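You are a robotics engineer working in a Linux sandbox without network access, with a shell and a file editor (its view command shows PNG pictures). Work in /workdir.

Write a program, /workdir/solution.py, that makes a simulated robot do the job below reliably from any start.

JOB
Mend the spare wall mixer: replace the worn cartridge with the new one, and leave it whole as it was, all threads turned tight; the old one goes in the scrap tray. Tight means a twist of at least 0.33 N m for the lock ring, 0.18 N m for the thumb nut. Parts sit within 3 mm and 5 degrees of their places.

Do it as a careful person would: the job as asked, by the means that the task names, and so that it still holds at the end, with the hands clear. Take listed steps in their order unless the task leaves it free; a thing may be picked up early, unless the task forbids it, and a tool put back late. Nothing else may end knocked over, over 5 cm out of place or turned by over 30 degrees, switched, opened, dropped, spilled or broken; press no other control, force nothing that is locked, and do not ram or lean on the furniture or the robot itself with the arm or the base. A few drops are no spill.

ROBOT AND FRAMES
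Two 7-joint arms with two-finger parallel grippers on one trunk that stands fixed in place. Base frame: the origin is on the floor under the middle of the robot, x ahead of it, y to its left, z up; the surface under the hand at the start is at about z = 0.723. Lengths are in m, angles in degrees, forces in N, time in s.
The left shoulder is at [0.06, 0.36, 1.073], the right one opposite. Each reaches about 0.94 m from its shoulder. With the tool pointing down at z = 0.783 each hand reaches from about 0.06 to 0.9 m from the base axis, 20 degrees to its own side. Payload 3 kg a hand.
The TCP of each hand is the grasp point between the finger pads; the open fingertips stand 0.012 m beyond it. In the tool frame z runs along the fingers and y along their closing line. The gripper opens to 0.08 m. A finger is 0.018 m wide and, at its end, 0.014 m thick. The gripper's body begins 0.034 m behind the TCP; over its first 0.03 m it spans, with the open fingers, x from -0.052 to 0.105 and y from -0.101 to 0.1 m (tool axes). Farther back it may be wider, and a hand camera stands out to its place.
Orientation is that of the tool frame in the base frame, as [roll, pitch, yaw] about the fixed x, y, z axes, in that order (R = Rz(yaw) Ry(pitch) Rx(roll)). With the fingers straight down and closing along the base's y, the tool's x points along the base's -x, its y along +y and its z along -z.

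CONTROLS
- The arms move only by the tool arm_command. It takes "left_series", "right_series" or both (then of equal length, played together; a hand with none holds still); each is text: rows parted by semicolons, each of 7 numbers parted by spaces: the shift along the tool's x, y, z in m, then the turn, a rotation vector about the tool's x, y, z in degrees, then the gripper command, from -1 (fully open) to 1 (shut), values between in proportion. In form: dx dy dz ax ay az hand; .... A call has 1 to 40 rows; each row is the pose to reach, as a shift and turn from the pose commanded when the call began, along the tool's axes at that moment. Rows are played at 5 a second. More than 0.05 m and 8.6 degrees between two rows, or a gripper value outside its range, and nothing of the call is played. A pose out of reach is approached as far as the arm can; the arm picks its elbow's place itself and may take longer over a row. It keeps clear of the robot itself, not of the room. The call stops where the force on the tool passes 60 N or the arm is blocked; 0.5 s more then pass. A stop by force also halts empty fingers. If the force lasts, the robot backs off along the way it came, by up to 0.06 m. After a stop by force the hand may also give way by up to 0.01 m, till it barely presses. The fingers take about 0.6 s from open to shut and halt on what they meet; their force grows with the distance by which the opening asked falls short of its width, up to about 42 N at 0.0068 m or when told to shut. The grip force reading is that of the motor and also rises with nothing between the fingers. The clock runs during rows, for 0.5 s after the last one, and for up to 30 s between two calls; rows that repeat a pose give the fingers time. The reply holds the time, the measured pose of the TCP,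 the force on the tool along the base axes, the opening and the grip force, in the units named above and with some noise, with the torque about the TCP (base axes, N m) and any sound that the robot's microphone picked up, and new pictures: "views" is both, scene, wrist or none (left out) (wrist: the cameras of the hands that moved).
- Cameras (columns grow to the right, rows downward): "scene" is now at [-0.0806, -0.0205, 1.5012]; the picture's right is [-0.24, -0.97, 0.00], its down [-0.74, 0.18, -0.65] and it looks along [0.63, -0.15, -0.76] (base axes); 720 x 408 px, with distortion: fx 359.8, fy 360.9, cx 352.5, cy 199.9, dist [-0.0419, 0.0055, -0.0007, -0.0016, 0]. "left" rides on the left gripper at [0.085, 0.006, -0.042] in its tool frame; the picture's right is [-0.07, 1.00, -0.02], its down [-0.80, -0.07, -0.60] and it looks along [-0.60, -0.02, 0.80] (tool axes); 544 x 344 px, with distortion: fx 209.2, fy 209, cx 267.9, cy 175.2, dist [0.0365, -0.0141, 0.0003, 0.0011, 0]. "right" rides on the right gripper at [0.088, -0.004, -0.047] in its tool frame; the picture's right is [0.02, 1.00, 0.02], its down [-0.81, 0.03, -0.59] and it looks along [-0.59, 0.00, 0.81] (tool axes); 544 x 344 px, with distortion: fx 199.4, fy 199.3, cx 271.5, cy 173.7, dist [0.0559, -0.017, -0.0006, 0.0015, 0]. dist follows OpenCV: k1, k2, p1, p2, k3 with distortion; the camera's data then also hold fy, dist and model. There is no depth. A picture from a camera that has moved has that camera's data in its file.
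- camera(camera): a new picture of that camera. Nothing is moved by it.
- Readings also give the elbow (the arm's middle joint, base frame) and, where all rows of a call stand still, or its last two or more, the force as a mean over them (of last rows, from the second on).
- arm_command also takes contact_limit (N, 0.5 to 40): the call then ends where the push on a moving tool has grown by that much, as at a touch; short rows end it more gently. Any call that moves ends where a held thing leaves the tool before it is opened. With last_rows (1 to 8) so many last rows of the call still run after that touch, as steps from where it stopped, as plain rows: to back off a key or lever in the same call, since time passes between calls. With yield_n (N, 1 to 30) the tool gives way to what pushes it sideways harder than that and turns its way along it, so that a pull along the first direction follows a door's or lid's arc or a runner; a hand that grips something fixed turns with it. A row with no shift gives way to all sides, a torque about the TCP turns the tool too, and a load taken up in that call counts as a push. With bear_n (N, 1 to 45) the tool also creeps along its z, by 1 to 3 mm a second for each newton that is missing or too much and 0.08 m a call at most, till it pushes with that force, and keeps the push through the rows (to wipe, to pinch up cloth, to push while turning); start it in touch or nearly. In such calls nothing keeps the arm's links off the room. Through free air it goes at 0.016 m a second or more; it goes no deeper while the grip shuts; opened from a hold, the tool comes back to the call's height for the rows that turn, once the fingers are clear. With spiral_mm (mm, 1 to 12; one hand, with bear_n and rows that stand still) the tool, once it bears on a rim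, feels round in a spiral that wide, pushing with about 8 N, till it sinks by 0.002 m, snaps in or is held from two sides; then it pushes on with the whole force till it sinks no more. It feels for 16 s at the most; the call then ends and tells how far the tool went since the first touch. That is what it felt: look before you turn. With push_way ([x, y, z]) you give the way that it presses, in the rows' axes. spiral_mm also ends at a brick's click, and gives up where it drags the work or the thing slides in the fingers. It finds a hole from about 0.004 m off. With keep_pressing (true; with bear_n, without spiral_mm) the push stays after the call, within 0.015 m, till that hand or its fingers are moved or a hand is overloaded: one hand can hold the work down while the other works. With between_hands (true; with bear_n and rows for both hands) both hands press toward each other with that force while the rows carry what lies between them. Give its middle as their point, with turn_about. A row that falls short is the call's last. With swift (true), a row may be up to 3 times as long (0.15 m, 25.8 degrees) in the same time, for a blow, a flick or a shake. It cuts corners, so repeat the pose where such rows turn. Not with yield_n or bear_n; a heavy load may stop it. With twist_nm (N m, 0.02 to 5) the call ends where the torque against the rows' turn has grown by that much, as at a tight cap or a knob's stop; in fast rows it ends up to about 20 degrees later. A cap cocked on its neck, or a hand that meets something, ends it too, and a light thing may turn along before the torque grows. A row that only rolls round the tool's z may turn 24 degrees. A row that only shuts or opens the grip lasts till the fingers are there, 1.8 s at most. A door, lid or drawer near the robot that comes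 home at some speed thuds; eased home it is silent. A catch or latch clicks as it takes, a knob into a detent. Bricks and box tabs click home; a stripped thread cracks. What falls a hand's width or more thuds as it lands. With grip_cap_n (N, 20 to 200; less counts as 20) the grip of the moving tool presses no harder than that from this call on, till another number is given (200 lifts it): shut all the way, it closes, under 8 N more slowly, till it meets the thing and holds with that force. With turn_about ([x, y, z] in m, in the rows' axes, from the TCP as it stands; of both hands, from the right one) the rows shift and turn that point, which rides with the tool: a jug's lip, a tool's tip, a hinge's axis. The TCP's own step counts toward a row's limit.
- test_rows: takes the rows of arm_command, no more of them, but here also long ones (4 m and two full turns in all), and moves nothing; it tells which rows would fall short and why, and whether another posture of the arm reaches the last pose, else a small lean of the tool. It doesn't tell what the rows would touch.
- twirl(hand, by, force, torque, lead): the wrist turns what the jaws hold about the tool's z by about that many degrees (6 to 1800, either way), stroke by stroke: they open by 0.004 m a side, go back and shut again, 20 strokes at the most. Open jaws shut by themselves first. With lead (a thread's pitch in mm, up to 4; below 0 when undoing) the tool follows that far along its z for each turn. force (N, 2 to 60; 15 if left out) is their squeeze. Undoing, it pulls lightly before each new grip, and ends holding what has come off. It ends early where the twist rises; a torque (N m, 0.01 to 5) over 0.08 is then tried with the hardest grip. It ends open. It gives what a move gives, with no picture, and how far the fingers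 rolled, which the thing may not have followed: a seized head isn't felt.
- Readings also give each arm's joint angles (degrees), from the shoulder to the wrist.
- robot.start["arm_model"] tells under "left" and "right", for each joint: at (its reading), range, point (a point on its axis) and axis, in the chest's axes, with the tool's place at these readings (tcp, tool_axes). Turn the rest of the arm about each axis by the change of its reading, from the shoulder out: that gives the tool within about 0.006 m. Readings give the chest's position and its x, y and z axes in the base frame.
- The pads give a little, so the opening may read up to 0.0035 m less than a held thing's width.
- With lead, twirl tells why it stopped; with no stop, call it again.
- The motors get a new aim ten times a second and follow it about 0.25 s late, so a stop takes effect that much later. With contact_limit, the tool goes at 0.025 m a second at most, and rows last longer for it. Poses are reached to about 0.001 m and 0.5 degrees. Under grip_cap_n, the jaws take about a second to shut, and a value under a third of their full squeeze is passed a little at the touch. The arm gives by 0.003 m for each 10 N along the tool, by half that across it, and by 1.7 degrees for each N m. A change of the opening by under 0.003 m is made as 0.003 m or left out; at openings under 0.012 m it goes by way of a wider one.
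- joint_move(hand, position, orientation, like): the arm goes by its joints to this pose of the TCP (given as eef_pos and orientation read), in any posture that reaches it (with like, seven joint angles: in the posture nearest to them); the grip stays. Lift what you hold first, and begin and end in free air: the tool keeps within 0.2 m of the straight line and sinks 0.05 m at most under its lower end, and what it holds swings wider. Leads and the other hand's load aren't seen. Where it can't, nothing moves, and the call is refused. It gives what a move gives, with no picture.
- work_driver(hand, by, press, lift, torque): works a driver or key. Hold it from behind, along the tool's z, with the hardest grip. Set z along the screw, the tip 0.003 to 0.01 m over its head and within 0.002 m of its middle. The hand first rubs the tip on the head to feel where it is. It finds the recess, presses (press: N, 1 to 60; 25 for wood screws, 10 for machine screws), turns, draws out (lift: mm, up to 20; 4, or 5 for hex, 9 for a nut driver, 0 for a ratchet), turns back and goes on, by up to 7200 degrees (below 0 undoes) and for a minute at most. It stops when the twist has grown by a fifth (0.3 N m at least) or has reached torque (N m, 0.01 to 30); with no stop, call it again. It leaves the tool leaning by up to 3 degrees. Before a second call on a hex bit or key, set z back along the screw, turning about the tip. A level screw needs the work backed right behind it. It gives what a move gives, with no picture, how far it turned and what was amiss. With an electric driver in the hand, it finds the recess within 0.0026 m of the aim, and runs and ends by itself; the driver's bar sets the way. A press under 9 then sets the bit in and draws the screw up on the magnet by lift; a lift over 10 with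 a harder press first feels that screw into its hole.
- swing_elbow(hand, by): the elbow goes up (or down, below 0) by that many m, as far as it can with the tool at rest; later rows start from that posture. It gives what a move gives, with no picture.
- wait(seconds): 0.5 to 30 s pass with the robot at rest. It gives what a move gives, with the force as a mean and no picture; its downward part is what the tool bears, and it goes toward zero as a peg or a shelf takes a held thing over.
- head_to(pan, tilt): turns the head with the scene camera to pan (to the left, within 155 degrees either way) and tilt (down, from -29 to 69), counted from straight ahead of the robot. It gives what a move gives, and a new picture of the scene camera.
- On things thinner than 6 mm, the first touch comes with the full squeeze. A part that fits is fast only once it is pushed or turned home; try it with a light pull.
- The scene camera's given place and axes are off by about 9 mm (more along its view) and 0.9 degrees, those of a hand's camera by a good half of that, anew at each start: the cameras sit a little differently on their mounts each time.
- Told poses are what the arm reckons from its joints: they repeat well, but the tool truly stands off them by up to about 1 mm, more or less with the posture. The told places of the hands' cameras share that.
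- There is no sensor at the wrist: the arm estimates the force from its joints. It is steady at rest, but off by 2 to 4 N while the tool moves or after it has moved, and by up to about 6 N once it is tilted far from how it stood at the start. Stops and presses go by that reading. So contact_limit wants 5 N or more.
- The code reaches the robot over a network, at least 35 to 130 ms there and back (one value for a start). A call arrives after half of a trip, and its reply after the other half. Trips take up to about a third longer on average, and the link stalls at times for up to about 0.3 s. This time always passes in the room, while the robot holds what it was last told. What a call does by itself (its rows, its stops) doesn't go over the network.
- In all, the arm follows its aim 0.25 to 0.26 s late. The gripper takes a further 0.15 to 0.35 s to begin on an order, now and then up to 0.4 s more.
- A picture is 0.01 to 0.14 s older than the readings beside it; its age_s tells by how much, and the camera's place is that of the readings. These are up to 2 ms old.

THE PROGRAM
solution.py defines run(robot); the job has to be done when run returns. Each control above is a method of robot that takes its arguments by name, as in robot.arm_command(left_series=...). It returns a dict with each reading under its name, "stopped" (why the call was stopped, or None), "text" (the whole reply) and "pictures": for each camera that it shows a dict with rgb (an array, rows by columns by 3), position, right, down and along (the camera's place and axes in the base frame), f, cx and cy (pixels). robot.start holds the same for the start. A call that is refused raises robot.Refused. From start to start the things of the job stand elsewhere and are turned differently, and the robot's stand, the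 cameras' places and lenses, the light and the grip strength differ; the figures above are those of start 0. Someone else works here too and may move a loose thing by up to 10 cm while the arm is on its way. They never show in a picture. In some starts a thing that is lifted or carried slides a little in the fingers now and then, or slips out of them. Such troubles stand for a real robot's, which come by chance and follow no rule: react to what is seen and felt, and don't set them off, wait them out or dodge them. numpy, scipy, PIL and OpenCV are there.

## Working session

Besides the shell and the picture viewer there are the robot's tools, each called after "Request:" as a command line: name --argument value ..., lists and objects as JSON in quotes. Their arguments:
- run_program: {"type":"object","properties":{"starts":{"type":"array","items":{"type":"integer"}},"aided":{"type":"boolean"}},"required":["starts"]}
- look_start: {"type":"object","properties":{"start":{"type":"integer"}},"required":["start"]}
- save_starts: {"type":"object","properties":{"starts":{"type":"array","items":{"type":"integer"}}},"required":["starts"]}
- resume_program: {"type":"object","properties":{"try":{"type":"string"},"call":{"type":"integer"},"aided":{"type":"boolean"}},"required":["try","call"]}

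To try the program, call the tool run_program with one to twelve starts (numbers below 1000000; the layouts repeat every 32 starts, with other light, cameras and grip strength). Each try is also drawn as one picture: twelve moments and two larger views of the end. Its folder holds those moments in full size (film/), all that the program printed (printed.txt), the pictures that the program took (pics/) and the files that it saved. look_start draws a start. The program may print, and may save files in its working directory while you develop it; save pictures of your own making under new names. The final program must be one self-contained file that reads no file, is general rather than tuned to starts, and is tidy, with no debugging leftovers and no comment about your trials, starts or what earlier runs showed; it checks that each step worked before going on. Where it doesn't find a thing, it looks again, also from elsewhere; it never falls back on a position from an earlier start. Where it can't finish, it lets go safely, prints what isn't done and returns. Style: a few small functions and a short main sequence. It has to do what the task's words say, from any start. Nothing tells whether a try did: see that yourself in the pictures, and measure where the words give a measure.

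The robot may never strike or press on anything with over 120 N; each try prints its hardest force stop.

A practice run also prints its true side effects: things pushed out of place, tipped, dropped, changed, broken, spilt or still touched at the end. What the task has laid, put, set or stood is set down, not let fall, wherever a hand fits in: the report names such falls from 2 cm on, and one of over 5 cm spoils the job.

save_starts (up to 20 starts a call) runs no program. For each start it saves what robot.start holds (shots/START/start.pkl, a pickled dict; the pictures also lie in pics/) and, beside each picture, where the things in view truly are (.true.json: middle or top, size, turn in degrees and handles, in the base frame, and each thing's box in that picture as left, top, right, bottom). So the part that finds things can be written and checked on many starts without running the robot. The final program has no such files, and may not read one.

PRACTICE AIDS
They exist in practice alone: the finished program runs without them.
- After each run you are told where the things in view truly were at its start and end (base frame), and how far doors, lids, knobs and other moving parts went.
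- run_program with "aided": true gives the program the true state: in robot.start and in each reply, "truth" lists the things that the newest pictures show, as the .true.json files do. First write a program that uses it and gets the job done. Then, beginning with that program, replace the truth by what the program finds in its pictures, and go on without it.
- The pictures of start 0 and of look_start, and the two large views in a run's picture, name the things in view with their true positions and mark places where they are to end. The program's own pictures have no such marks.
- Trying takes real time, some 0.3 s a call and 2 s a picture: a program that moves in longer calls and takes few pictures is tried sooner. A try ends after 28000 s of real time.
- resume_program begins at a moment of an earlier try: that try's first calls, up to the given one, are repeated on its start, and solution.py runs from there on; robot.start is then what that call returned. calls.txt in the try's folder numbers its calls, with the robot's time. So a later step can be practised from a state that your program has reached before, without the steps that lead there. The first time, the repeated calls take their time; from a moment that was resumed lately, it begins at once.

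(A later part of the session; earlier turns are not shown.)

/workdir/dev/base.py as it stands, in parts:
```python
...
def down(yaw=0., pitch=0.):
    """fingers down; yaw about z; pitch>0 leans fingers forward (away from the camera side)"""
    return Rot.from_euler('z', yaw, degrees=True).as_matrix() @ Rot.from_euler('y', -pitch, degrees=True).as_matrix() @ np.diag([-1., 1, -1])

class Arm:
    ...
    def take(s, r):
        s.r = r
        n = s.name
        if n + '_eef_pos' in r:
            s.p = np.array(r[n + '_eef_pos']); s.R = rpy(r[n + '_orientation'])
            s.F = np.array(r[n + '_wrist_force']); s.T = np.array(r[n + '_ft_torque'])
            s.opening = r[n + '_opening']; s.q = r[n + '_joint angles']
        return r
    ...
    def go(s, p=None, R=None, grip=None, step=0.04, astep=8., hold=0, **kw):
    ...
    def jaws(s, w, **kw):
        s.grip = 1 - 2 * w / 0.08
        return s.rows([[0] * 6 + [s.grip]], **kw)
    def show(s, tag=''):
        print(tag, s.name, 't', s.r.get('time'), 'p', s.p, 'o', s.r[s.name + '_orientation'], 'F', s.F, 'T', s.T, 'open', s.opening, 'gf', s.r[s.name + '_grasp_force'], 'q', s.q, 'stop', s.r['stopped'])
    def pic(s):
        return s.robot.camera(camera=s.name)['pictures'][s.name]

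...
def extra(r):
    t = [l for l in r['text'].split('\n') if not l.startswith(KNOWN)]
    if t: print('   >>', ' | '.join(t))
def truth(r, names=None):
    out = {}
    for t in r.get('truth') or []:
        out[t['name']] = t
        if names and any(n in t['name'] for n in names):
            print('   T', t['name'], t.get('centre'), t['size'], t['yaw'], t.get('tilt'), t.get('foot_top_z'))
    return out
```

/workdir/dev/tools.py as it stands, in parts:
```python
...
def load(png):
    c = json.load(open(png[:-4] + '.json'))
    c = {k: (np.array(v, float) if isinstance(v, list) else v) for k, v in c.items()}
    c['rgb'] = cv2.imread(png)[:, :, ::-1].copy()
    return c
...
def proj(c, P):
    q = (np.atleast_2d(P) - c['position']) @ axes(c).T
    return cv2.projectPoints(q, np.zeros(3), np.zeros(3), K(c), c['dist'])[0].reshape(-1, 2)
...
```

Request:
resume_program --try "008_start0" --call 84 --aided true

```text
start 0: the program ran to its end; ended at 534 s after 40 calls; force stops 0; side effects: the hand isn't clear of mx cartridge; picture: runs/009_start0/film.png
truly, at the start (base frame, m): new cartridge middle [0.553, -0.01, 0.76], turned -176.0 degrees; cover sleeve middle [0.647, 0.049, 0.81], turned -96.0 degrees; mixer lever middle [0.612, 0.053, 0.837], turned -96.0 degrees; thumb nut middle [0.647, 0.049, 0.857], turned 34.0 degrees; scrap top [0.615, -0.297, 0.727], turned -96.0 degrees; scrap tray middle [0.615, -0.297, 0.737], turned -96.0 degrees
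truly, at the end (base frame, m): new cartridge middle [0.645, 0.049, 0.822], turned -97.0 degrees; cover sleeve middle [0.559, 0.33, 0.74], turned -96.0 degrees; mixer lever middle [0.466, 0.223, 0.734], turned -96.0 degrees; lock ring middle [0.647, 0.049, 0.809], turned 143.0 degrees; thumb nut middle [0.479, 0.301, 0.732], turned -141.0 degrees; worn cartridge middle [0.447, 0.1, 0.76], turned -82.0 degrees; scrap top [0.615, -0.297, 0.727], turned -96.0 degrees; leaflet middle [0.955, 0.09, 0.849], turned -110.0 degrees; scrap tray middle [0.615, -0.297, 0.737], turned -96.0 degrees
tridge [0.644, 0.049, 0.822] [0.025, 0.028, 0.074] -89.0 0 [0.785, 0.859]
-8 left t 427.9 p [0.647  0.0492 0.841 ] o [179.9, 0.0, 171.6] F [-0.1  0.9 -0.6] T [-0.01  0.12  0.06] open 0.0079 gf 42.2 q [47.1, 39.4, -21.4, 99.9, 19.3, 44.4, 7.8] stop stopped in row 6 (left hand): the torque grew by the amount asked; the commanded pose is now the measured one
   T new cartridge [0.645, 0.05, 0.822] [0.025, 0.028, 0.074] -99.0 0 [0.785, 0.859]
 left t 430.1 p [0.647  0.0492 0.8411] o [179.9, -0.1, 174.0] F [ 0.7  1.2 -0.4] T [-0.07  0.1  -0.07] open 0.0079 gf 41.9 q [47.4, 39.5, -21.8, 99.8, 19.6, 44.6, 10.1] stop stopped in row 4 (left hand): the force on the tool changed by as much as was asked; the commanded pose now lies on the row's line, as far along as the tool got
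   T new cartridge [0.644, 0.049, 0.822] [0.025, 0.028, 0.074] -96.0 0 [0.785, 0.859]
 left t 441.1 p [0.4491 0.3996 0.7544] o [179.8, 0.1, 174.1] F [-0.3  0.3  0.3] T [0.02 0.07 0.02] open 0.041 gf 41.9 q [21.9, 23.7, -17.5, 150.9, 47.3, 9.2, -47.1] stop None
   T lock ring [0.646, 0.05, 0.876] [0.042, 0.042, 0.026] 55.0 0 [0.863, 0.889]
 left t 447.2 p [0.6466 0.0496 0.8935] o [179.7, -0.2, 173.9] F [ 0.8  1.  -1.1] T [0.01 0.07 0.1 ] open 0.041 gf 42.5 q [53.4, 35.7, -29.1, 99.6, 21.4, 50.6, 8.9] stop None
   T new cartridge [0.644, 0.049, 0.822] [0.025, 0.028, 0.074] -96.0 0 [0.785, 0.859]
   T lock ring [0.647, 0.049, 0.814] [0.042, 0.042, 0.026] 55.0 0 [0.801, 0.827]
 left t 454.4 p [0.647  0.0492 0.8328] o [179.8, -0.2, 173.9] F [-0.6  0.   0.4] T [0.12 0.03 0.1 ] open 0.041 gf 42.1 q [52.1, 42.0, -27.1, 99.2, 25.2, 45.3, 6.7] stop stopped in row 33 (left hand): the force on the tool changed by as much as was asked; the commanded pose now lies on the row's line, as far along as the tool got
 left t 497.7 p [0.6475 0.0494 0.8283] o [179.7, 0.0, -6.5] F [-0.8  0.7  0.7] T [-0.12 -0.03  0.02] open 0.0619 gf 0.1 q [3.1, 42.6, 27.7, 99.3, -26.3, 44.5, -142.9] stop None
   >> fingers rolled: 720.0 | strokes: 5
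   T lock ring [0.647, 0.049, 0.811] [0.042, 0.042, 0.026] 54.0 0 [0.798, 0.823]
 left t 534.1 p [0.6471 0.0494 0.8271] o [-179.9, 0.3, 143.1] F [-1.   0.2 -0.7] T [-0.04 -0.02  0.06] open 0.0619 gf 0.1 q [24.5, 38.5, 3.6, 100.6, -3.2, 40.8, -7.1] stop the twist at the wrist rose to the torque asked for
   >> fingers rolled: 268.0 | strokes: 4 | stopped: the twist at the wrist rose to the torque asked for
   T lock ring [0.647, 0.049, 0.809] [0.042, 0.042, 0.026] 143.0 0 [0.796, 0.822]
```

```bash
cd /workdir; sed 's/ q \[[^]]*\]//; s/stopped in row \([0-9]*\) (left hand): the force on.*/contact \1/' runs/009*/printed.txt
```

```text
 left t 395.6 p [ 0.553  -0.0119  0.7794] o [-179.9, 0.0, 94.2] F [-0.6  0.4  2.6] T [ 0.06  0.03 -0.01] open 0.0079 gf 42.7 stop None
   T new cartridge [0.552, -0.009, 0.88] [0.025, 0.028, 0.074] -176.0 1 [0.843, 0.917]
   T new cartridge [0.644, 0.049, 0.846] [0.025, 0.028, 0.074] -96.0 1 [0.809, 0.883]
 left t 402.0 p [0.6467 0.0486 0.8648] o [179.9, -0.1, 174.0] F [-0.3 -0.2 -0.3] T [0.07 0.01 0.15] open 0.0079 gf 42.4 stop None
   T new cartridge [0.645, 0.05, 0.833] [0.025, 0.028, 0.074] -96.0 1 [0.796, 0.87]
 left t 404.5 p [0.6476 0.0495 0.8518] o [-180.0, -0.1, 174.0] F [ 0.3 -1.   0.7] T [0.17 0.01 0.19] open 0.0079 gf 41.8 stop contact 9
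 left t 405.4 p [0.6475 0.049  0.8465] o [-180.0, 0.3, 174.1] F [-1.2  1.   8.1] T [ 0.04 -0.05  0.09] open 0.0079 gf 42.3 stop None
[0.003, 0, 0] left t 407.9 p [0.6482 0.0489 0.8449] o [180.0, 0.1, 174.1] F [-1.2 -0.1 -0.5] T [-0.1   0.    0.18] open 0.0079 gf 42.0 stop contact 9
   T new cartridge [0.646, 0.049, 0.826] [0.025, 0.028, 0.074] -96.0 0 [0.789, 0.863]
[-0.003, 0, 0] left t 412.1 p [0.6471 0.0492 0.8449] o [-179.8, 0.6, 174.1] F [-0.9 -0.1  0.9] T [-0.01 -0.23  0.09] open 0.0079 gf 41.8 stop contact 11
   T new cartridge [0.644, 0.049, 0.826] [0.025, 0.028, 0.074] -96.0 1 [0.789, 0.863]
[0, 0.003, 0] left t 415.3 p [0.6475 0.0499 0.8441] o [-179.2, 0.2, 174.1] F [ 0.1 -2.6  8.7] T [-0.15 -0.05  0.06] open 0.0079 gf 41.9 stop None
   T new cartridge [0.645, 0.05, 0.825] [0.025, 0.028, 0.074] -96.0 1 [0.788, 0.862]
[0, -0.003, 0] left t 418.2 p [0.6476 0.0494 0.8414] o [179.5, 0.1, 173.9] F [-0.4  1.9 11.8] T [ 0.06 -0.08  0.11] open 0.0079 gf 41.4 stop None
   T new cartridge [0.645, 0.05, 0.822] [0.025, 0.028, 0.074] -96.0 0 [0.786, 0.859]
8 left t 424.3 p [0.6468 0.0493 0.8406] o [179.9, 0.1, -178.8] F [1.2 1.2 0.5] T [-0.04  0.04  0.01] open 0.0079 gf 42.4 stop stopped in row 17 (left hand): the torque grew by the amount asked; the commanded pose is now the measured one
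   T new cartridge [0.644, 0.049, 0.822] [0.025, 0.028, 0.074] -89.0 0 [0.785, 0.859]
-8 left t 427.9 p [0.647  0.0492 0.841 ] o [179.9, 0.0, 171.6] F [-0.1  0.9 -0.6] T [-0.01  0.12  0.06] open 0.0079 gf 42.2 stop stopped in row 6 (left hand): the torque grew by the amount asked; the commanded pose is now the measured one
   T new cartridge [0.645, 0.05, 0.822] [0.025, 0.028, 0.074] -99.0 0 [0.785, 0.859]
 left t 430.1 p [0.647  0.0492 0.8411] o [179.9, -0.1, 174.0] F [ 0.7  1.2 -0.4] T [-0.07  0.1  -0.07] open 0.0079 gf 41.9 stop contact 4
   T new cartridge [0.644, 0.049, 0.822] [0.025, 0.028, 0.074] -96.0 0 [0.785, 0.859]
 left t 441.1 p [0.4491 0.3996 0.7544] o [179.8, 0.1, 174.1] F [-0.3  0.3  0.3] T [0.02 0.07 0.02] open 0.041 gf 41.9 stop None
   T lock ring [0.646, 0.05, 0.876] [0.042, 0.042, 0.026] 55.0 0 [0.863, 0.889]
 left t 447.2 p [0.6466 0.0496 0.8935] o [179.7, -0.2, 173.9] F [ 0.8  1.  -1.1] T [0.01 0.07 0.1 ] open 0.041 gf 42.5 stop None
   T new cartridge [0.644, 0.049, 0.822] [0.025, 0.028, 0.074] -96.0 0 [0.785, 0.859]
   T lock ring [0.647, 0.049, 0.814] [0.042, 0.042, 0.026] 55.0 0 [0.801, 0.827]
 left t 454.4 p [0.647  0.0492 0.8328] o [179.8, -0.2, 173.9] F [-0.6  0.   0.4] T [0.12 0.03 0.1 ] open 0.041 gf 42.1 stop contact 33
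 left t 497.7 p [0.6475 0.0494 0.8283] o [179.7, 0.0, -6.5] F [-0.8  0.7  0.7] T [-0.12 -0.03  0.02] open 0.0619 gf 0.1 stop None
   >> fingers rolled: 720.0 | strokes: 5
   T lock ring [0.647, 0.049, 0.811] [0.042, 0.042, 0.026] 54.0 0 [0.798, 0.823]
 left t 534.1 p [0.6471 0.0494 0.8271] o [-179.9, 0.3, 143.1] F [-1.   0.2 -0.7] T [-0.04 -0.02  0.06] open 0.0619 gf 0.1 stop the twist at the wrist rose to the torque asked for
   >> fingers rolled: 268.0 | strokes: 4 | stopped: the twist at the wrist rose to the torque asked for
   T lock ring [0.647, 0.049, 0.809] [0.042, 0.042, 0.026] 143.0 0 [0.796, 0.822]
```

```bash
cd /workdir && tail -1 runs/009_start0/calls.txt; python3 - <<'EOF'
s=open('dev/base.py').read()
s=s.replace("""'q', s.q, 'stop', s.r['stopped'])""","""'stop', (s.r['stopped'] or '').replace('stopped in ','').replace(' (left hand)','')[:50])""")
open('dev/base.py','w').write(s)
s=open('dev/e2.py').read()
s=s[:s.index('def run')]+'''def fetch(L,g,z,R,w):
    L.go([*g,0.93],R,grip=1-w/0.04); L.go([*g,z+0.03],R); L.go([*g,z],R,step=0.01);L.go([*g,z],R)
    r=L.jaws(0); L.show(); L.go([*g,0.93],R)
def run(robot):
    L, Rr = Arm(robot,'left'), Arm(robot,'right')
    ax=np.array([0.647,0.0494]); R=down(-6)
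    L.go([*ax,0.93],R,grip=-1)
    fetch(L,[0.559,0.330],0.759,R,0.08)
    L.go([*ax,0.93],R); L.go([*ax,0.90],R); L.go([*ax,0.90],R)
    r=L.go([*ax,0.82],R,step=0.003,contact_limit=6,views='wrist'); truth(r,['sleeve','new']); L.show()
    r=L.go([*ax,0.82],R,step=0.003,contact_limit=20,views='wrist'); truth(r,['sleeve','new']); L.show(); extra(r)
    L.jaws(0.08); L.go([*ax,0.93],R)
    fetch(L,[0.500,0.2195],0.739,R,0.05)
    L.go([*ax,0.93],R); L.go([*ax,0.88],R); L.go([*ax,0.88],R)
    r=L.go([*ax,0.835],R,step=0.002,contact_limit=6,views='wrist'); truth(r,['lever','new']); L.show()
    r=L.go([*ax,0.835],R,step=0.002,contact_limit=20,views='wrist'); truth(r,['lever','new']); L.show(); extra(r)
    z=L.p[2]
    for a in (2,4,6,8,10,0,-2,-4,-6,-8,-10,0):
        r=L.go([*ax,z],down(-6+a),astep=1,views='wrist'); L.show(str(a)); t=truth(r); print('    ',[(n,t[n]['yaw']) for n in t if 'lever' in n or 'new' in n])
    L.jaws(0.05); L.go([*ax,0.93],R)
    fetch(L,[0.479,0.301],0.7375,R,0.05)
    L.go([*ax,0.93],R); L.go([*ax,0.88],R); L.go([*ax,0.88],R)
    r=L.go([*ax,0.85],R,step=0.002,contact_limit=6,views='wrist'); truth(r,['nut','lever']); L.show()
    for k in range(5):
        r=L.take(robot.twirl(hand='left',by=720,force=30,torque=0.28,lead=1.0)); L.show(); extra(r); st=r['stopped']
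        r=robot.camera(camera='left'); truth(r,['nut','lever'])
        if st: break
'''
open('dev/e2.py','w').write(s)
EOF
cat dev/base.py dev/e2.py > solution.py
```

```text
124 534.2 s camera
```

Request:
resume_program --try "009_start0" --call 124 --aided true

```text
start 0: the program ran to its end; ended at 618 s after 51 calls; force stops 0; side effects: mx cartridge is still touched; picture: runs/010_start0/film.png
truly, at the start (base frame, m): new cartridge middle [0.553, -0.01, 0.76], turned -176.0 degrees; cover sleeve middle [0.647, 0.049, 0.81], turned -96.0 degrees; mixer lever middle [0.612, 0.053, 0.837], turned -96.0 degrees; thumb nut middle [0.647, 0.049, 0.857], turned 34.0 degrees; scrap top [0.615, -0.297, 0.727], turned -96.0 degrees; scrap tray middle [0.615, -0.297, 0.737], turned -96.0 degrees
truly, at the end (base frame, m): new cartridge middle [0.645, 0.049, 0.822], turned -97.0 degrees; cover sleeve middle [0.647, 0.049, 0.81], turned -96.0 degrees; mixer lever middle [0.612, 0.054, 0.836], turned -97.0 degrees; thumb nut middle [0.566, 0.308, 0.732], turned -148.0 degrees; worn cartridge middle [0.447, 0.1, 0.76], turned -82.0 degrees; scrap top [0.615, -0.297, 0.727], turned -96.0 degrees; leaflet middle [0.955, 0.09, 0.849], turned -110.0 degrees; scrap tray middle [0.615, -0.297, 0.737], turned -96.0 degrees
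0.2, -178.1] F [-4.4  1.   4.6] T [0.13 0.19 0.11] open 0.0252 gf 41.9 stop 
     [('new cartridge', -97.0), ('mixer lever', -88.0)]
10 left t 585.0 p [0.6466 0.0495 0.8586] o [179.9, -0.2, -176.0] F [-4.6  0.4  4.6] T [0.14 0.17 0.04] open 0.0252 gf 41.8 stop 
     [('new cartridge', -97.0), ('mixer lever', -86.0)]
0 left t 587.8 p [0.6469 0.0489 0.8585] o [-179.8, 0.2, 174.1] F [-5.1  0.2  6.9] T [ 0.04  0.16 -0.03] open 0.0252 gf 42.4 stop 
     [('new cartridge', -97.0), ('mixer lever', -96.0)]
-2 left t 589.0 p [0.6469 0.0489 0.8584] o [179.8, -0.1, 172.4] F [-5.2 -0.4  6.5] T [0.25 0.15 0.05] open 0.0252 gf 41.8 stop 
     [('new cartridge', -97.0), ('mixer lever', -98.0)]
-4 left t 590.3 p [0.6468 0.0491 0.8584] o [179.9, -0.1, 169.8] F [-5.7  0.   7.3] T [0.06 0.07 0.02] open 0.0252 gf 42.2 stop 
     [('new cartridge', -97.0), ('mixer lever', -100.0)]
-6 left t 591.3 p [0.6466 0.0494 0.8583] o [-180.0, 0.1, 168.0] F [-6.6 -1.1  8.3] T [0.04 0.11 0.07] open 0.0252 gf 42.0 stop 
     [('new cartridge', -97.0), ('mixer lever', -102.0)]
-8 left t 592.6 p [0.6467 0.0493 0.8585] o [-179.9, 0.0, 166.2] F [-8.8 -0.1  9.2] T [-0.06  0.18  0.07] open 0.0252 gf 42.0 stop 
     [('new cartridge', -97.0), ('mixer lever', -104.0)]
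-10 left t 593.8 p [0.6467 0.0495 0.8585] o [-179.9, -0.2, 163.8] F [-9.5  1.  11.9] T [0.09 0.07 0.11] open 0.0252 gf 42.2 stop 
     [('new cartridge', -97.0), ('mixer lever', -106.0)]
0 left t 596.6 p [0.6472 0.0498 0.8585] o [180.0, 0.3, 173.6] F [-10.    3.   11.2] T [ 0.    0.23 -0.08] open 0.0252 gf 42.3 stop 
     [('new cartridge', -97.0), ('mixer lever', -96.0)]
 left t 607.0 p [0.4787 0.3006 0.7378] o [179.6, 0.2, 174.1] F [ 0.  -0.5 -0.2] T [0.03 0.11 0.14] open 0.0 gf 32.8 stop 
   T mixer lever [0.612, 0.054, 0.836] [0.026, 0.094, 0.02] -97.0 3 [0.824, 0.849]
   T thumb nut [0.566, 0.308, 0.732] [0.024, 0.024, 0.017] -148.0 0 [0.723, 0.741]
 left t 615.4 p [0.6473 0.05   0.8707] o [-179.9, -0.1, 174.2] F [ 0.  -0.4 -1.2] T [ 0.05  0.03 -0.02] open 0.0 gf 32.7 stop row 9: the force on the tool changed by as much as
 left t 617.8 p [0.6473 0.0499 0.8707] o [-179.9, -0.1, 174.2] F [-0.3 -0.5 -1.2] T [ 0.08  0.01 -0.02] open 0.0 gf 32.8 stop the jaws are shut, and hold nothing
   >> fingers rolled: 0.0 | strokes: 0 | stopped: the jaws are shut, and hold nothing
   T mixer lever [0.612, 0.054, 0.836] [0.026, 0.094, 0.02] -97.0 3 [0.824, 0.849]
   T thumb nut [0.566, 0.308, 0.732] [0.024, 0.024, 0.017] -148.0 0 [0.723, 0.741]
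```

```bash
cd /workdir; head -42 runs/010*/printed.txt
```

```text
 left t 543.5 p [0.5597 0.3299 0.7596] o [-179.9, 0.0, 173.8] F [0.2 0.4 0.6] T [-0.06  0.16  0.12] open 0.0493 gf 41.8 stop 
   T new cartridge [0.645, 0.049, 0.822] [0.025, 0.028, 0.074] -97.0 0 [0.785, 0.858]
   T cover sleeve [0.646, 0.049, 0.81] [0.05, 0.05, 0.032] -96.0 0 [0.794, 0.827]
 left t 554.9 p [0.647  0.0492 0.8305] o [179.8, -0.3, 174.0] F [ 0.8 -1.2  1. ] T [0.2  0.07 0.04] open 0.0493 gf 41.5 stop row 26: the force on the tool changed by as much a
   T new cartridge [0.645, 0.049, 0.822] [0.025, 0.028, 0.074] -97.0 0 [0.785, 0.858]
   T cover sleeve [0.647, 0.049, 0.81] [0.05, 0.05, 0.032] -96.0 0 [0.794, 0.826]
 left t 556.4 p [0.6475 0.0488 0.8303] o [-179.9, 0.2, 174.0] F [-3.9  0.7 18.5] T [0.02 0.25 0.04] open 0.0493 gf 41.6 stop 
 left t 568.0 p [0.4995 0.2198 0.7391] o [-179.9, 0.0, 174.0] F [ 0.7 -1.2  0.3] T [0.16 0.2  0.03] open 0.0252 gf 42.7 stop 
   T new cartridge [0.645, 0.049, 0.822] [0.025, 0.028, 0.074] -97.0 0 [0.785, 0.858]
   T mixer lever [0.614, 0.053, 0.854] [0.026, 0.094, 0.02] -96.0 0 [0.844, 0.865]
 left t 576.8 p [0.6473 0.0498 0.86  ] o [180.0, -0.3, 174.0] F [-0.8  0.3 -0.6] T [ 0.05 -0.05  0.01] open 0.0252 gf 42.0 stop row 13: the force on the tool changed by as much a
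   T new cartridge [0.645, 0.049, 0.822] [0.025, 0.028, 0.074] -97.0 0 [0.785, 0.858]
   T mixer lever [0.613, 0.052, 0.855] [0.026, 0.094, 0.02] -96.0 3 [0.842, 0.867]
 left t 578.9 p [0.6465 0.0491 0.858 ] o [179.8, 0.1, 173.9] F [-0.7  0.8 -1.7] T [0.08 0.01 0.02] open 0.0252 gf 42.2 stop row 7: the force on the tool changed by as much as
   >> stopped in row 7 (left hand): the force on the tool changed by as much as was asked; the commanded pose now lies on the row's line, as far along as the tool got
2 left t 580.2 p [0.6469 0.0489 0.8585] o [179.8, 0.1, 176.2] F [-3.1  0.7 -0.3] T [ 0.   -0.02  0.02] open 0.0252 gf 42.5 stop 
     [('new cartridge', -97.0), ('mixer lever', -94.0)]
4 left t 581.2 p [0.647  0.05   0.8586] o [-179.8, 0.2, 178.0] F [-1.3 -1.1 -0.9] T [0.03 0.01 0.03] open 0.0252 gf 42.1 stop 
     [('new cartridge', -97.0), ('mixer lever', -92.0)]
6 left t 582.5 p [0.6469 0.0497 0.8584] o [-179.9, -0.5, 179.8] F [-4.3  1.1  2.9] T [0.02 0.06 0.07] open 0.0252 gf 42.0 stop 
     [('new cartridge', -97.0), ('mixer lever', -90.0)]
8 left t 583.7 p [0.6467 0.0495 0.8585] o [179.9, 0.2, -178.1] F [-4.4  1.   4.6] T [0.13 0.19 0.11] open 0.0252 gf 41.9 stop 
     [('new cartridge', -97.0), ('mixer lever', -88.0)]
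10 left t 585.0 p [0.6466 0.0495 0.8586] o [179.9, -0.2, -176.0] F [-4.6  0.4  4.6] T [0.14 0.17 0.04] open 0.0252 gf 41.8 stop 
     [('new cartridge', -97.0), ('mixer lever', -86.0)]
0 left t 587.8 p [0.6469 0.0489 0.8585] o [-179.8, 0.2, 174.1] F [-5.1  0.2  6.9] T [ 0.04  0.16 -0.03] open 0.0252 gf 42.4 stop 
     [('new cartridge', -97.0), ('mixer lever', -96.0)]
-2 left t 589.0 p [0.6469 0.0489 0.8584] o [179.8, -0.1, 172.4] F [-5.2 -0.4  6.5] T [0.25 0.15 0.05] open 0.0252 gf 41.8 stop 
     [('new cartridge', -97.0), ('mixer lever', -98.0)]
-4 left t 590.3 p [0.6468 0.0491 0.8584] o [179.9, -0.1, 169.8] F [-5.7  0.   7.3] T [0.06 0.07 0.02] open 0.0252 gf 42.2 stop 
     [('new cartridge', -97.0), ('mixer lever', -100.0)]
-6 left t 591.3 p [0.6466 0.0494 0.8583] o [-180.0, 0.1, 168.0] F [-6.6 -1.1  8.3] T [0.04 0.11 0.07] open 0.0252 gf 42.0 stop 
     [('new cartridge', -97.0), ('mixer lever', -102.0)]
-8 left t 592.6 p [0.6467 0.0493 0.8585] o [-179.9, 0.0, 166.2] F [-8.8 -0.1  9.2] T [-0.06  0.18  0.07] open 0.0252 gf 42.0 stop 
     [('new cartridge', -97.0), ('mixer lever', -104.0)]
-10 left t 593.8 p [0.6467 0.0495 0.8585] o [-179.9, -0.2, 163.8] F [-9.5  1.  11.9] T [0.09 0.07 0.11] open 0.0252 gf 42.2 stop 
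     [('new cartridge', -97.0), ('mixer lever', -106.0)]
0 left t 596.6 p [0.6472 0.0498 0.8585] o [180.0, 0.3, 173.6] F [-10.    3.   11.2] T [ 0.    0.23 -0.08] open 0.0252 gf 42.3 stop 
     [('new cartridge', -97.0), ('mixer lever', -96.0)]
 left t 607.0 p [0.4787 0.3006 0.7378] o [179.6, 0.2, 174.1] F [ 0.  -0.5 -0.2] T [0.03 0.11 0.14] open 0.0 gf 32.8 stop 
   T mixer lever [0.612, 0.054, 0.836] [0.026, 0.094, 0.02] -97.0 3 [0.824, 0.849]
   T thumb nut [0.566, 0.308, 0.732] [0.024, 0.024, 0.017] -148.0 0 [0.723, 0.741]
```

```bash
cd /workdir/dev; cat > coarse.py <<'EOF'
from tools import *
from scipy import ndimage as ndi
def tint(rgb, blur=0.8):
    g = np.log(cv2.GaussianBlur(rgb.astype(np.float32),(0,0),blur)+6)
    t = np.dstack([g[...,0]-g[...,1], g[...,2]-g[...,1]])
    return t-np.median(t.reshape(-1,2),0)
def true(s):
    d={}
    for c in ['scene','left','right']:
        for t in json.load(open(f'../shots/{s}/pics/000_{c}.true.json'))['things']: d[t['name']]=t
    return d
if __name__=='__main__':
  np.set_printoptions(precision=2,suppress=True,linewidth=200)
  rows=[]
  for s in range(32):
    st=pickle.load(open(f'../shots/{s}/start.pkl','rb')); T=true(s)
    tz=T['new cartridge']['foot_top_z'][0]; y=np.radians(T['cover sleeve']['yaw']+90); ax=np.array(T['cover sleeve']['centre'])
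    for h,c in st['pictures'].items():
        t=tint(c['rgb'])
        P=[[ax[0]-0.04*np.cos(y)+k*np.sin(y),ax[1]-0.04*np.sin(y)-k*np.cos(y),tz+0.016] for k in np.linspace(-.1,.1,15)]
        uv=proj(c,P).round().astype(int); ok=(uv>=0).all(1)&(uv[:,0]<t.shape[1])&(uv[:,1]<t.shape[0])
        w=np.median(t[uv[ok,1],uv[ok,0]],0) if ok.sum()>8 else [np.nan]*2
        u,v=proj(c,T['scrap']['top'])[0].astype(int)
        r=t[v,u] if 0<=u<t.shape[1] and 0<=v<t.shape[0] else [np.nan]*2
        u,v=proj(c,np.array(T['new cartridge']['centre'])-[0,0,.015])[0].astype(int)
        if 8<=u<t.shape[1]-8 and 8<=v<t.shape[0]-8:
            p=t[v-8:v+8,u-8:u+8].reshape(-1,2); b=p[np.argsort(p[:,0]-p[:,1])[15]]
        else: b=[np.nan]*2
        rows.append([*w,*r,*b])
  print(np.nanpercentile(rows,[0,5,10,25,50,75,90,95,100],axis=0))
EOF
python3 coarse.py; grep -h leaflet ../shots/*/pics/*.true.json | wc -l
```

```text
[[-0.   -0.47 -0.01 -0.57 -0.96  0.25]
 [ 0.18 -0.44  0.93 -0.42 -0.86  0.56]
 [ 0.19 -0.42  0.99 -0.35 -0.81  0.58]
 [ 0.2  -0.39  1.06 -0.25 -0.7   0.63]
 [ 0.21 -0.35  1.14 -0.15 -0.62  0.67]
 [ 0.23 -0.32  1.21 -0.07 -0.54  0.73]
 [ 0.26 -0.28  1.26  0.02 -0.49  0.77]
 [ 0.27 -0.26  1.32  0.1  -0.43  0.78]
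 [ 0.31 -0.05  1.38  0.21 -0.12  0.82]]
3
```

```bash
cd /workdir/dev; cat > v0.py <<'EOF'
class View:
    def __init__(self, pic, fix=np.zeros(6)):
        self.pic = pic
        self.K = np.array([[pic['f'], 0, pic['cx']], [0, pic.get('fy', pic['f']), pic['cy']], [0, 0, 1.]])
        self.dist = np.array(pic.get('dist', np.zeros(5)), float)
        self.log = np.log(cv2.GaussianBlur(np.asarray(pic['rgb'], np.float32), (0, 0), 0.7) + 6)
        tint = self.log[..., ::2] - self.log[..., 1:2]
        self.red, self.blue = np.moveaxis(tint - np.median(tint, (0, 1)), 2, 0)
        self.mount(fix)
    def mount(self, fix):
        axes = np.array([self.pic['right'], self.pic['down'], self.pic['along']], float)
        self.at = np.array(self.pic['position'], float) + fix[:3] @ axes
        self.axes = Rot.from_rotvec(fix[3:]).as_matrix() @ axes
        return self
    def pixels(self, points):
        q = (np.asarray(points) - self.at) @ self.axes.T
        z = np.maximum(q[..., 2], 1e-3)
        x, y = q[..., 0] / z, q[..., 1] / z
        k1, k2, p1, p2, k3 = self.dist
        r = np.minimum(x * x + y * y, 4)
        g = 1 + r * (k1 + r * (k2 + r * k3))
        u = x * g + 2 * p1 * x * y + p2 * (r + 2 * x * x)
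        v = y * g + p1 * (r + 2 * y * y) + 2 * p2 * x * y
        return np.stack([u * self.K[0, 0] + self.K[0, 2], v * self.K[1, 1] + self.K[1, 2]], -1)
    def rays(self, uv):
        n = cv2.undistortPoints(np.array(uv, float).reshape(-1, 1, 2), self.K, self.dist).reshape(-1, 2)
        return np.c_[n, np.ones(len(n))] @ self.axes
    def on_level(self, uv, z):
        d = self.rays(uv)
        return self.at + d * ((z - self.at[2]) / d[:, 2:])
    def lookup(self, image, points, outside=np.nan):
        uv = self.pixels(points).astype(np.float32)
        return cv2.remap(image.astype(np.float32), uv, None, cv2.INTER_LINEAR, borderValue=(outside,) * 3)
    def wood(self):
        return (self.red - self.blue > 0.3) & (self.red > 0.08) & (self.red < 0.5)

def turn(yaw):
    return Rot.from_euler('z', yaw, degrees=True).as_matrix()

def level_grid(x, y, z, step):
    gx, gy = np.meshgrid(np.arange(*x, step), np.arange(*y, step), indexing='ij')
    return np.dstack([gx, gy, np.full_like(gx, z)])

def spot_board(views, z=0.737):
    step = 0.005
    grid = level_grid((0.3, 1.0), (-0.6, 0.7), z, step)
    seen = np.array([v.lookup(v.wood(), grid) for v in views])
    wood = np.nansum(seen, 0) / np.maximum(np.isfinite(seen).sum(0), 1)
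    best = (0, None, None)
    for yaw in range(-60, 61, 3):
        local = np.abs(level_grid((-.18, .181), (-.18, .181), 0, step) @ turn(yaw))
        inner = (local[..., 0] < .052) & (local[..., 1] < .125)
        outer = (local[..., 0] < .08) & (local[..., 1] < .155) & ~inner
        score = cv2.filter2D(wood, -1, inner / inner.sum() - outer / outer.sum(), borderType=cv2.BORDER_CONSTANT)
        k = np.unravel_index(score.argmax(), score.shape)
        if score[k] > best[0]:
            best = (score[k], grid[k], yaw)
    return best
EOF
cat base.py v0.py > lib0.py; python3 -c "
from lib0 import *
from coarse import true
for s in range(32):
    st=pickle.load(open(f'../shots/{s}/start.pkl','rb')); T=true(s)
    sc,p,y=spot_board([View(c) for c in st['pictures'].values()])
    print(s,round(sc,2),(p-T['cover sleeve']['centre'])[:2],y-90-T['cover sleeve']['yaw'],end=' | ')
"
cat > e3.py <<'EOF'
SH={'left':np.array([0.06,0.36]),'right':np.array([0.06,-0.36])}
def run(robot):
    arms={h:Arm(robot,h) for h in SH}
    T=truth(robot.start)
    sc,p,yaw=spot_board([View(c) for c in robot.start['pictures'].values()])
    h=min(SH,key=lambda h:np.linalg.norm(p[:2]-SH[h])); o='left' if h=='right' else 'right'
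    A,B=arms[h],arms[o]
    def rest(B): B.go([0.36,SH[B.name][1]*1.45,1.08],down())
    rest(B)
    d=p[:2]-SH[h]; az=np.degrees(np.arctan2(d[1],d[0]))
    out={'T':T,'coarse':(p,yaw),'hand':h,'orbit':[],'cart':[]}
    def shot(A,key):
        out[key].append(dict(A.pic(),tool=(A.p,A.R))); print(key,A.name,A.p,A.q,A.r['stopped'])
    f=turn(yaw)
    def rx(a): return Rot.from_euler('x',a,degrees=True).as_matrix()
    for off,R in [([0,0,.25],down(yaw)),([0,0,.19],down(az-95)),([0,0,.19],down(az-45)),([0,0,.19],down(yaw)),([0,0,.19],down(az+45)),([0,0,.19],down(az+95)),
                ([-.05,.04,.2],down(yaw)@rx(22)),([-.05,-.04,.2],down(yaw)@rx(-22)),([-.14,0,.19],down(yaw,25)),([-.14,0,.13],down(yaw,0))]:
        A.go(p+f@off,R,hold=1); shot(A,'orbit')
    A.go(A.p+[0,0,.1])
    c=np.array(T['new cartridge']['centre'])
    if np.linalg.norm(c[:2]-SH[h])>0.75:
        rest(A); A=B
    d=c[:2]-SH[A.name]; az=np.degrees(np.arctan2(d[1],d[0]))
    A.go([*c[:2],0.96],down(az))
    for a in (-95,0,95):
        A.go([*c[:2],0.89],down(az+a),hold=1,contact_limit=15 if a<0 else None); shot(A,'cart')
    out['carthand']=A.name
    pickle.dump(out,open('data.pkl','wb'))
EOF
sed -i 's/,contact_limit=15 if a<0 else None//' e3.py
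cat lib0.py e3.py > ../solution.py
```

```text
0 0.41 [-0.002  0.001] 0.0 | 1 0.45 [-0.021 -0.033] 6.0 | 2 0.42 [-0.014 -0.001] 5.0 | 3 0.42 [ 0.001 -0.004] 0.0 | 4 0.39 [-0.045 -0.038] 5.0 | 5 0.38 [-0.026 -0.05 ] 23.0 | 6 0.36 [-0.031 -0.044] 22.0 | 7 0.39 [-0.007  0.006] 5.0 | 8 0.43 [-0.04  -0.044] 9.0 | 9 0.41 [-0.01  0.01] 2.0 | 10 0.4 [-0.028  0.04 ] -8.0 | 11 0.45 [-0.021 -0.014] 0.0 | 12 0.4 [-0.049  0.046] -8.0 | 13 0.42 [-0.035 -0.045] 14.0 | 14 0.4 [-0.021 -0.046] 15.0 | 15 0.37 [-0.002 -0.047] 17.0 | 16 0.45 [-0.007 -0.007] -1.0 | 17 0.34 [-0.039 -0.023] 10.0 | 18 0.42 [-0.046  0.049] -5.0 | 19 0.44 [-0.013 -0.01 ] 0.0 | 20 0.38 [-0.03  -0.016] 11.0 | 21 0.44 [-0.048  0.041] -7.0 | 22 0.41 [-0.013  0.   ] 0.0 | 23 0.38 [-0.049 -0.011] 5.0 | 24 0.53 [-0.012 -0.004] 4.0 | 25 0.38 [-0.026  0.003] 11.0 | 26 0.36 [0.    0.057] -8.0 | 27 0.44 [-0.03  0.05] -9.0 | 28 0.34 [-0.036 -0.034] 24.0 | 29 0.4 [ 0.    -0.012] 4.0 | 30 0.42 [-0.024 -0.017] 11.0 | 31 0.4 [-0.012 -0.015] 0.0 | 
```

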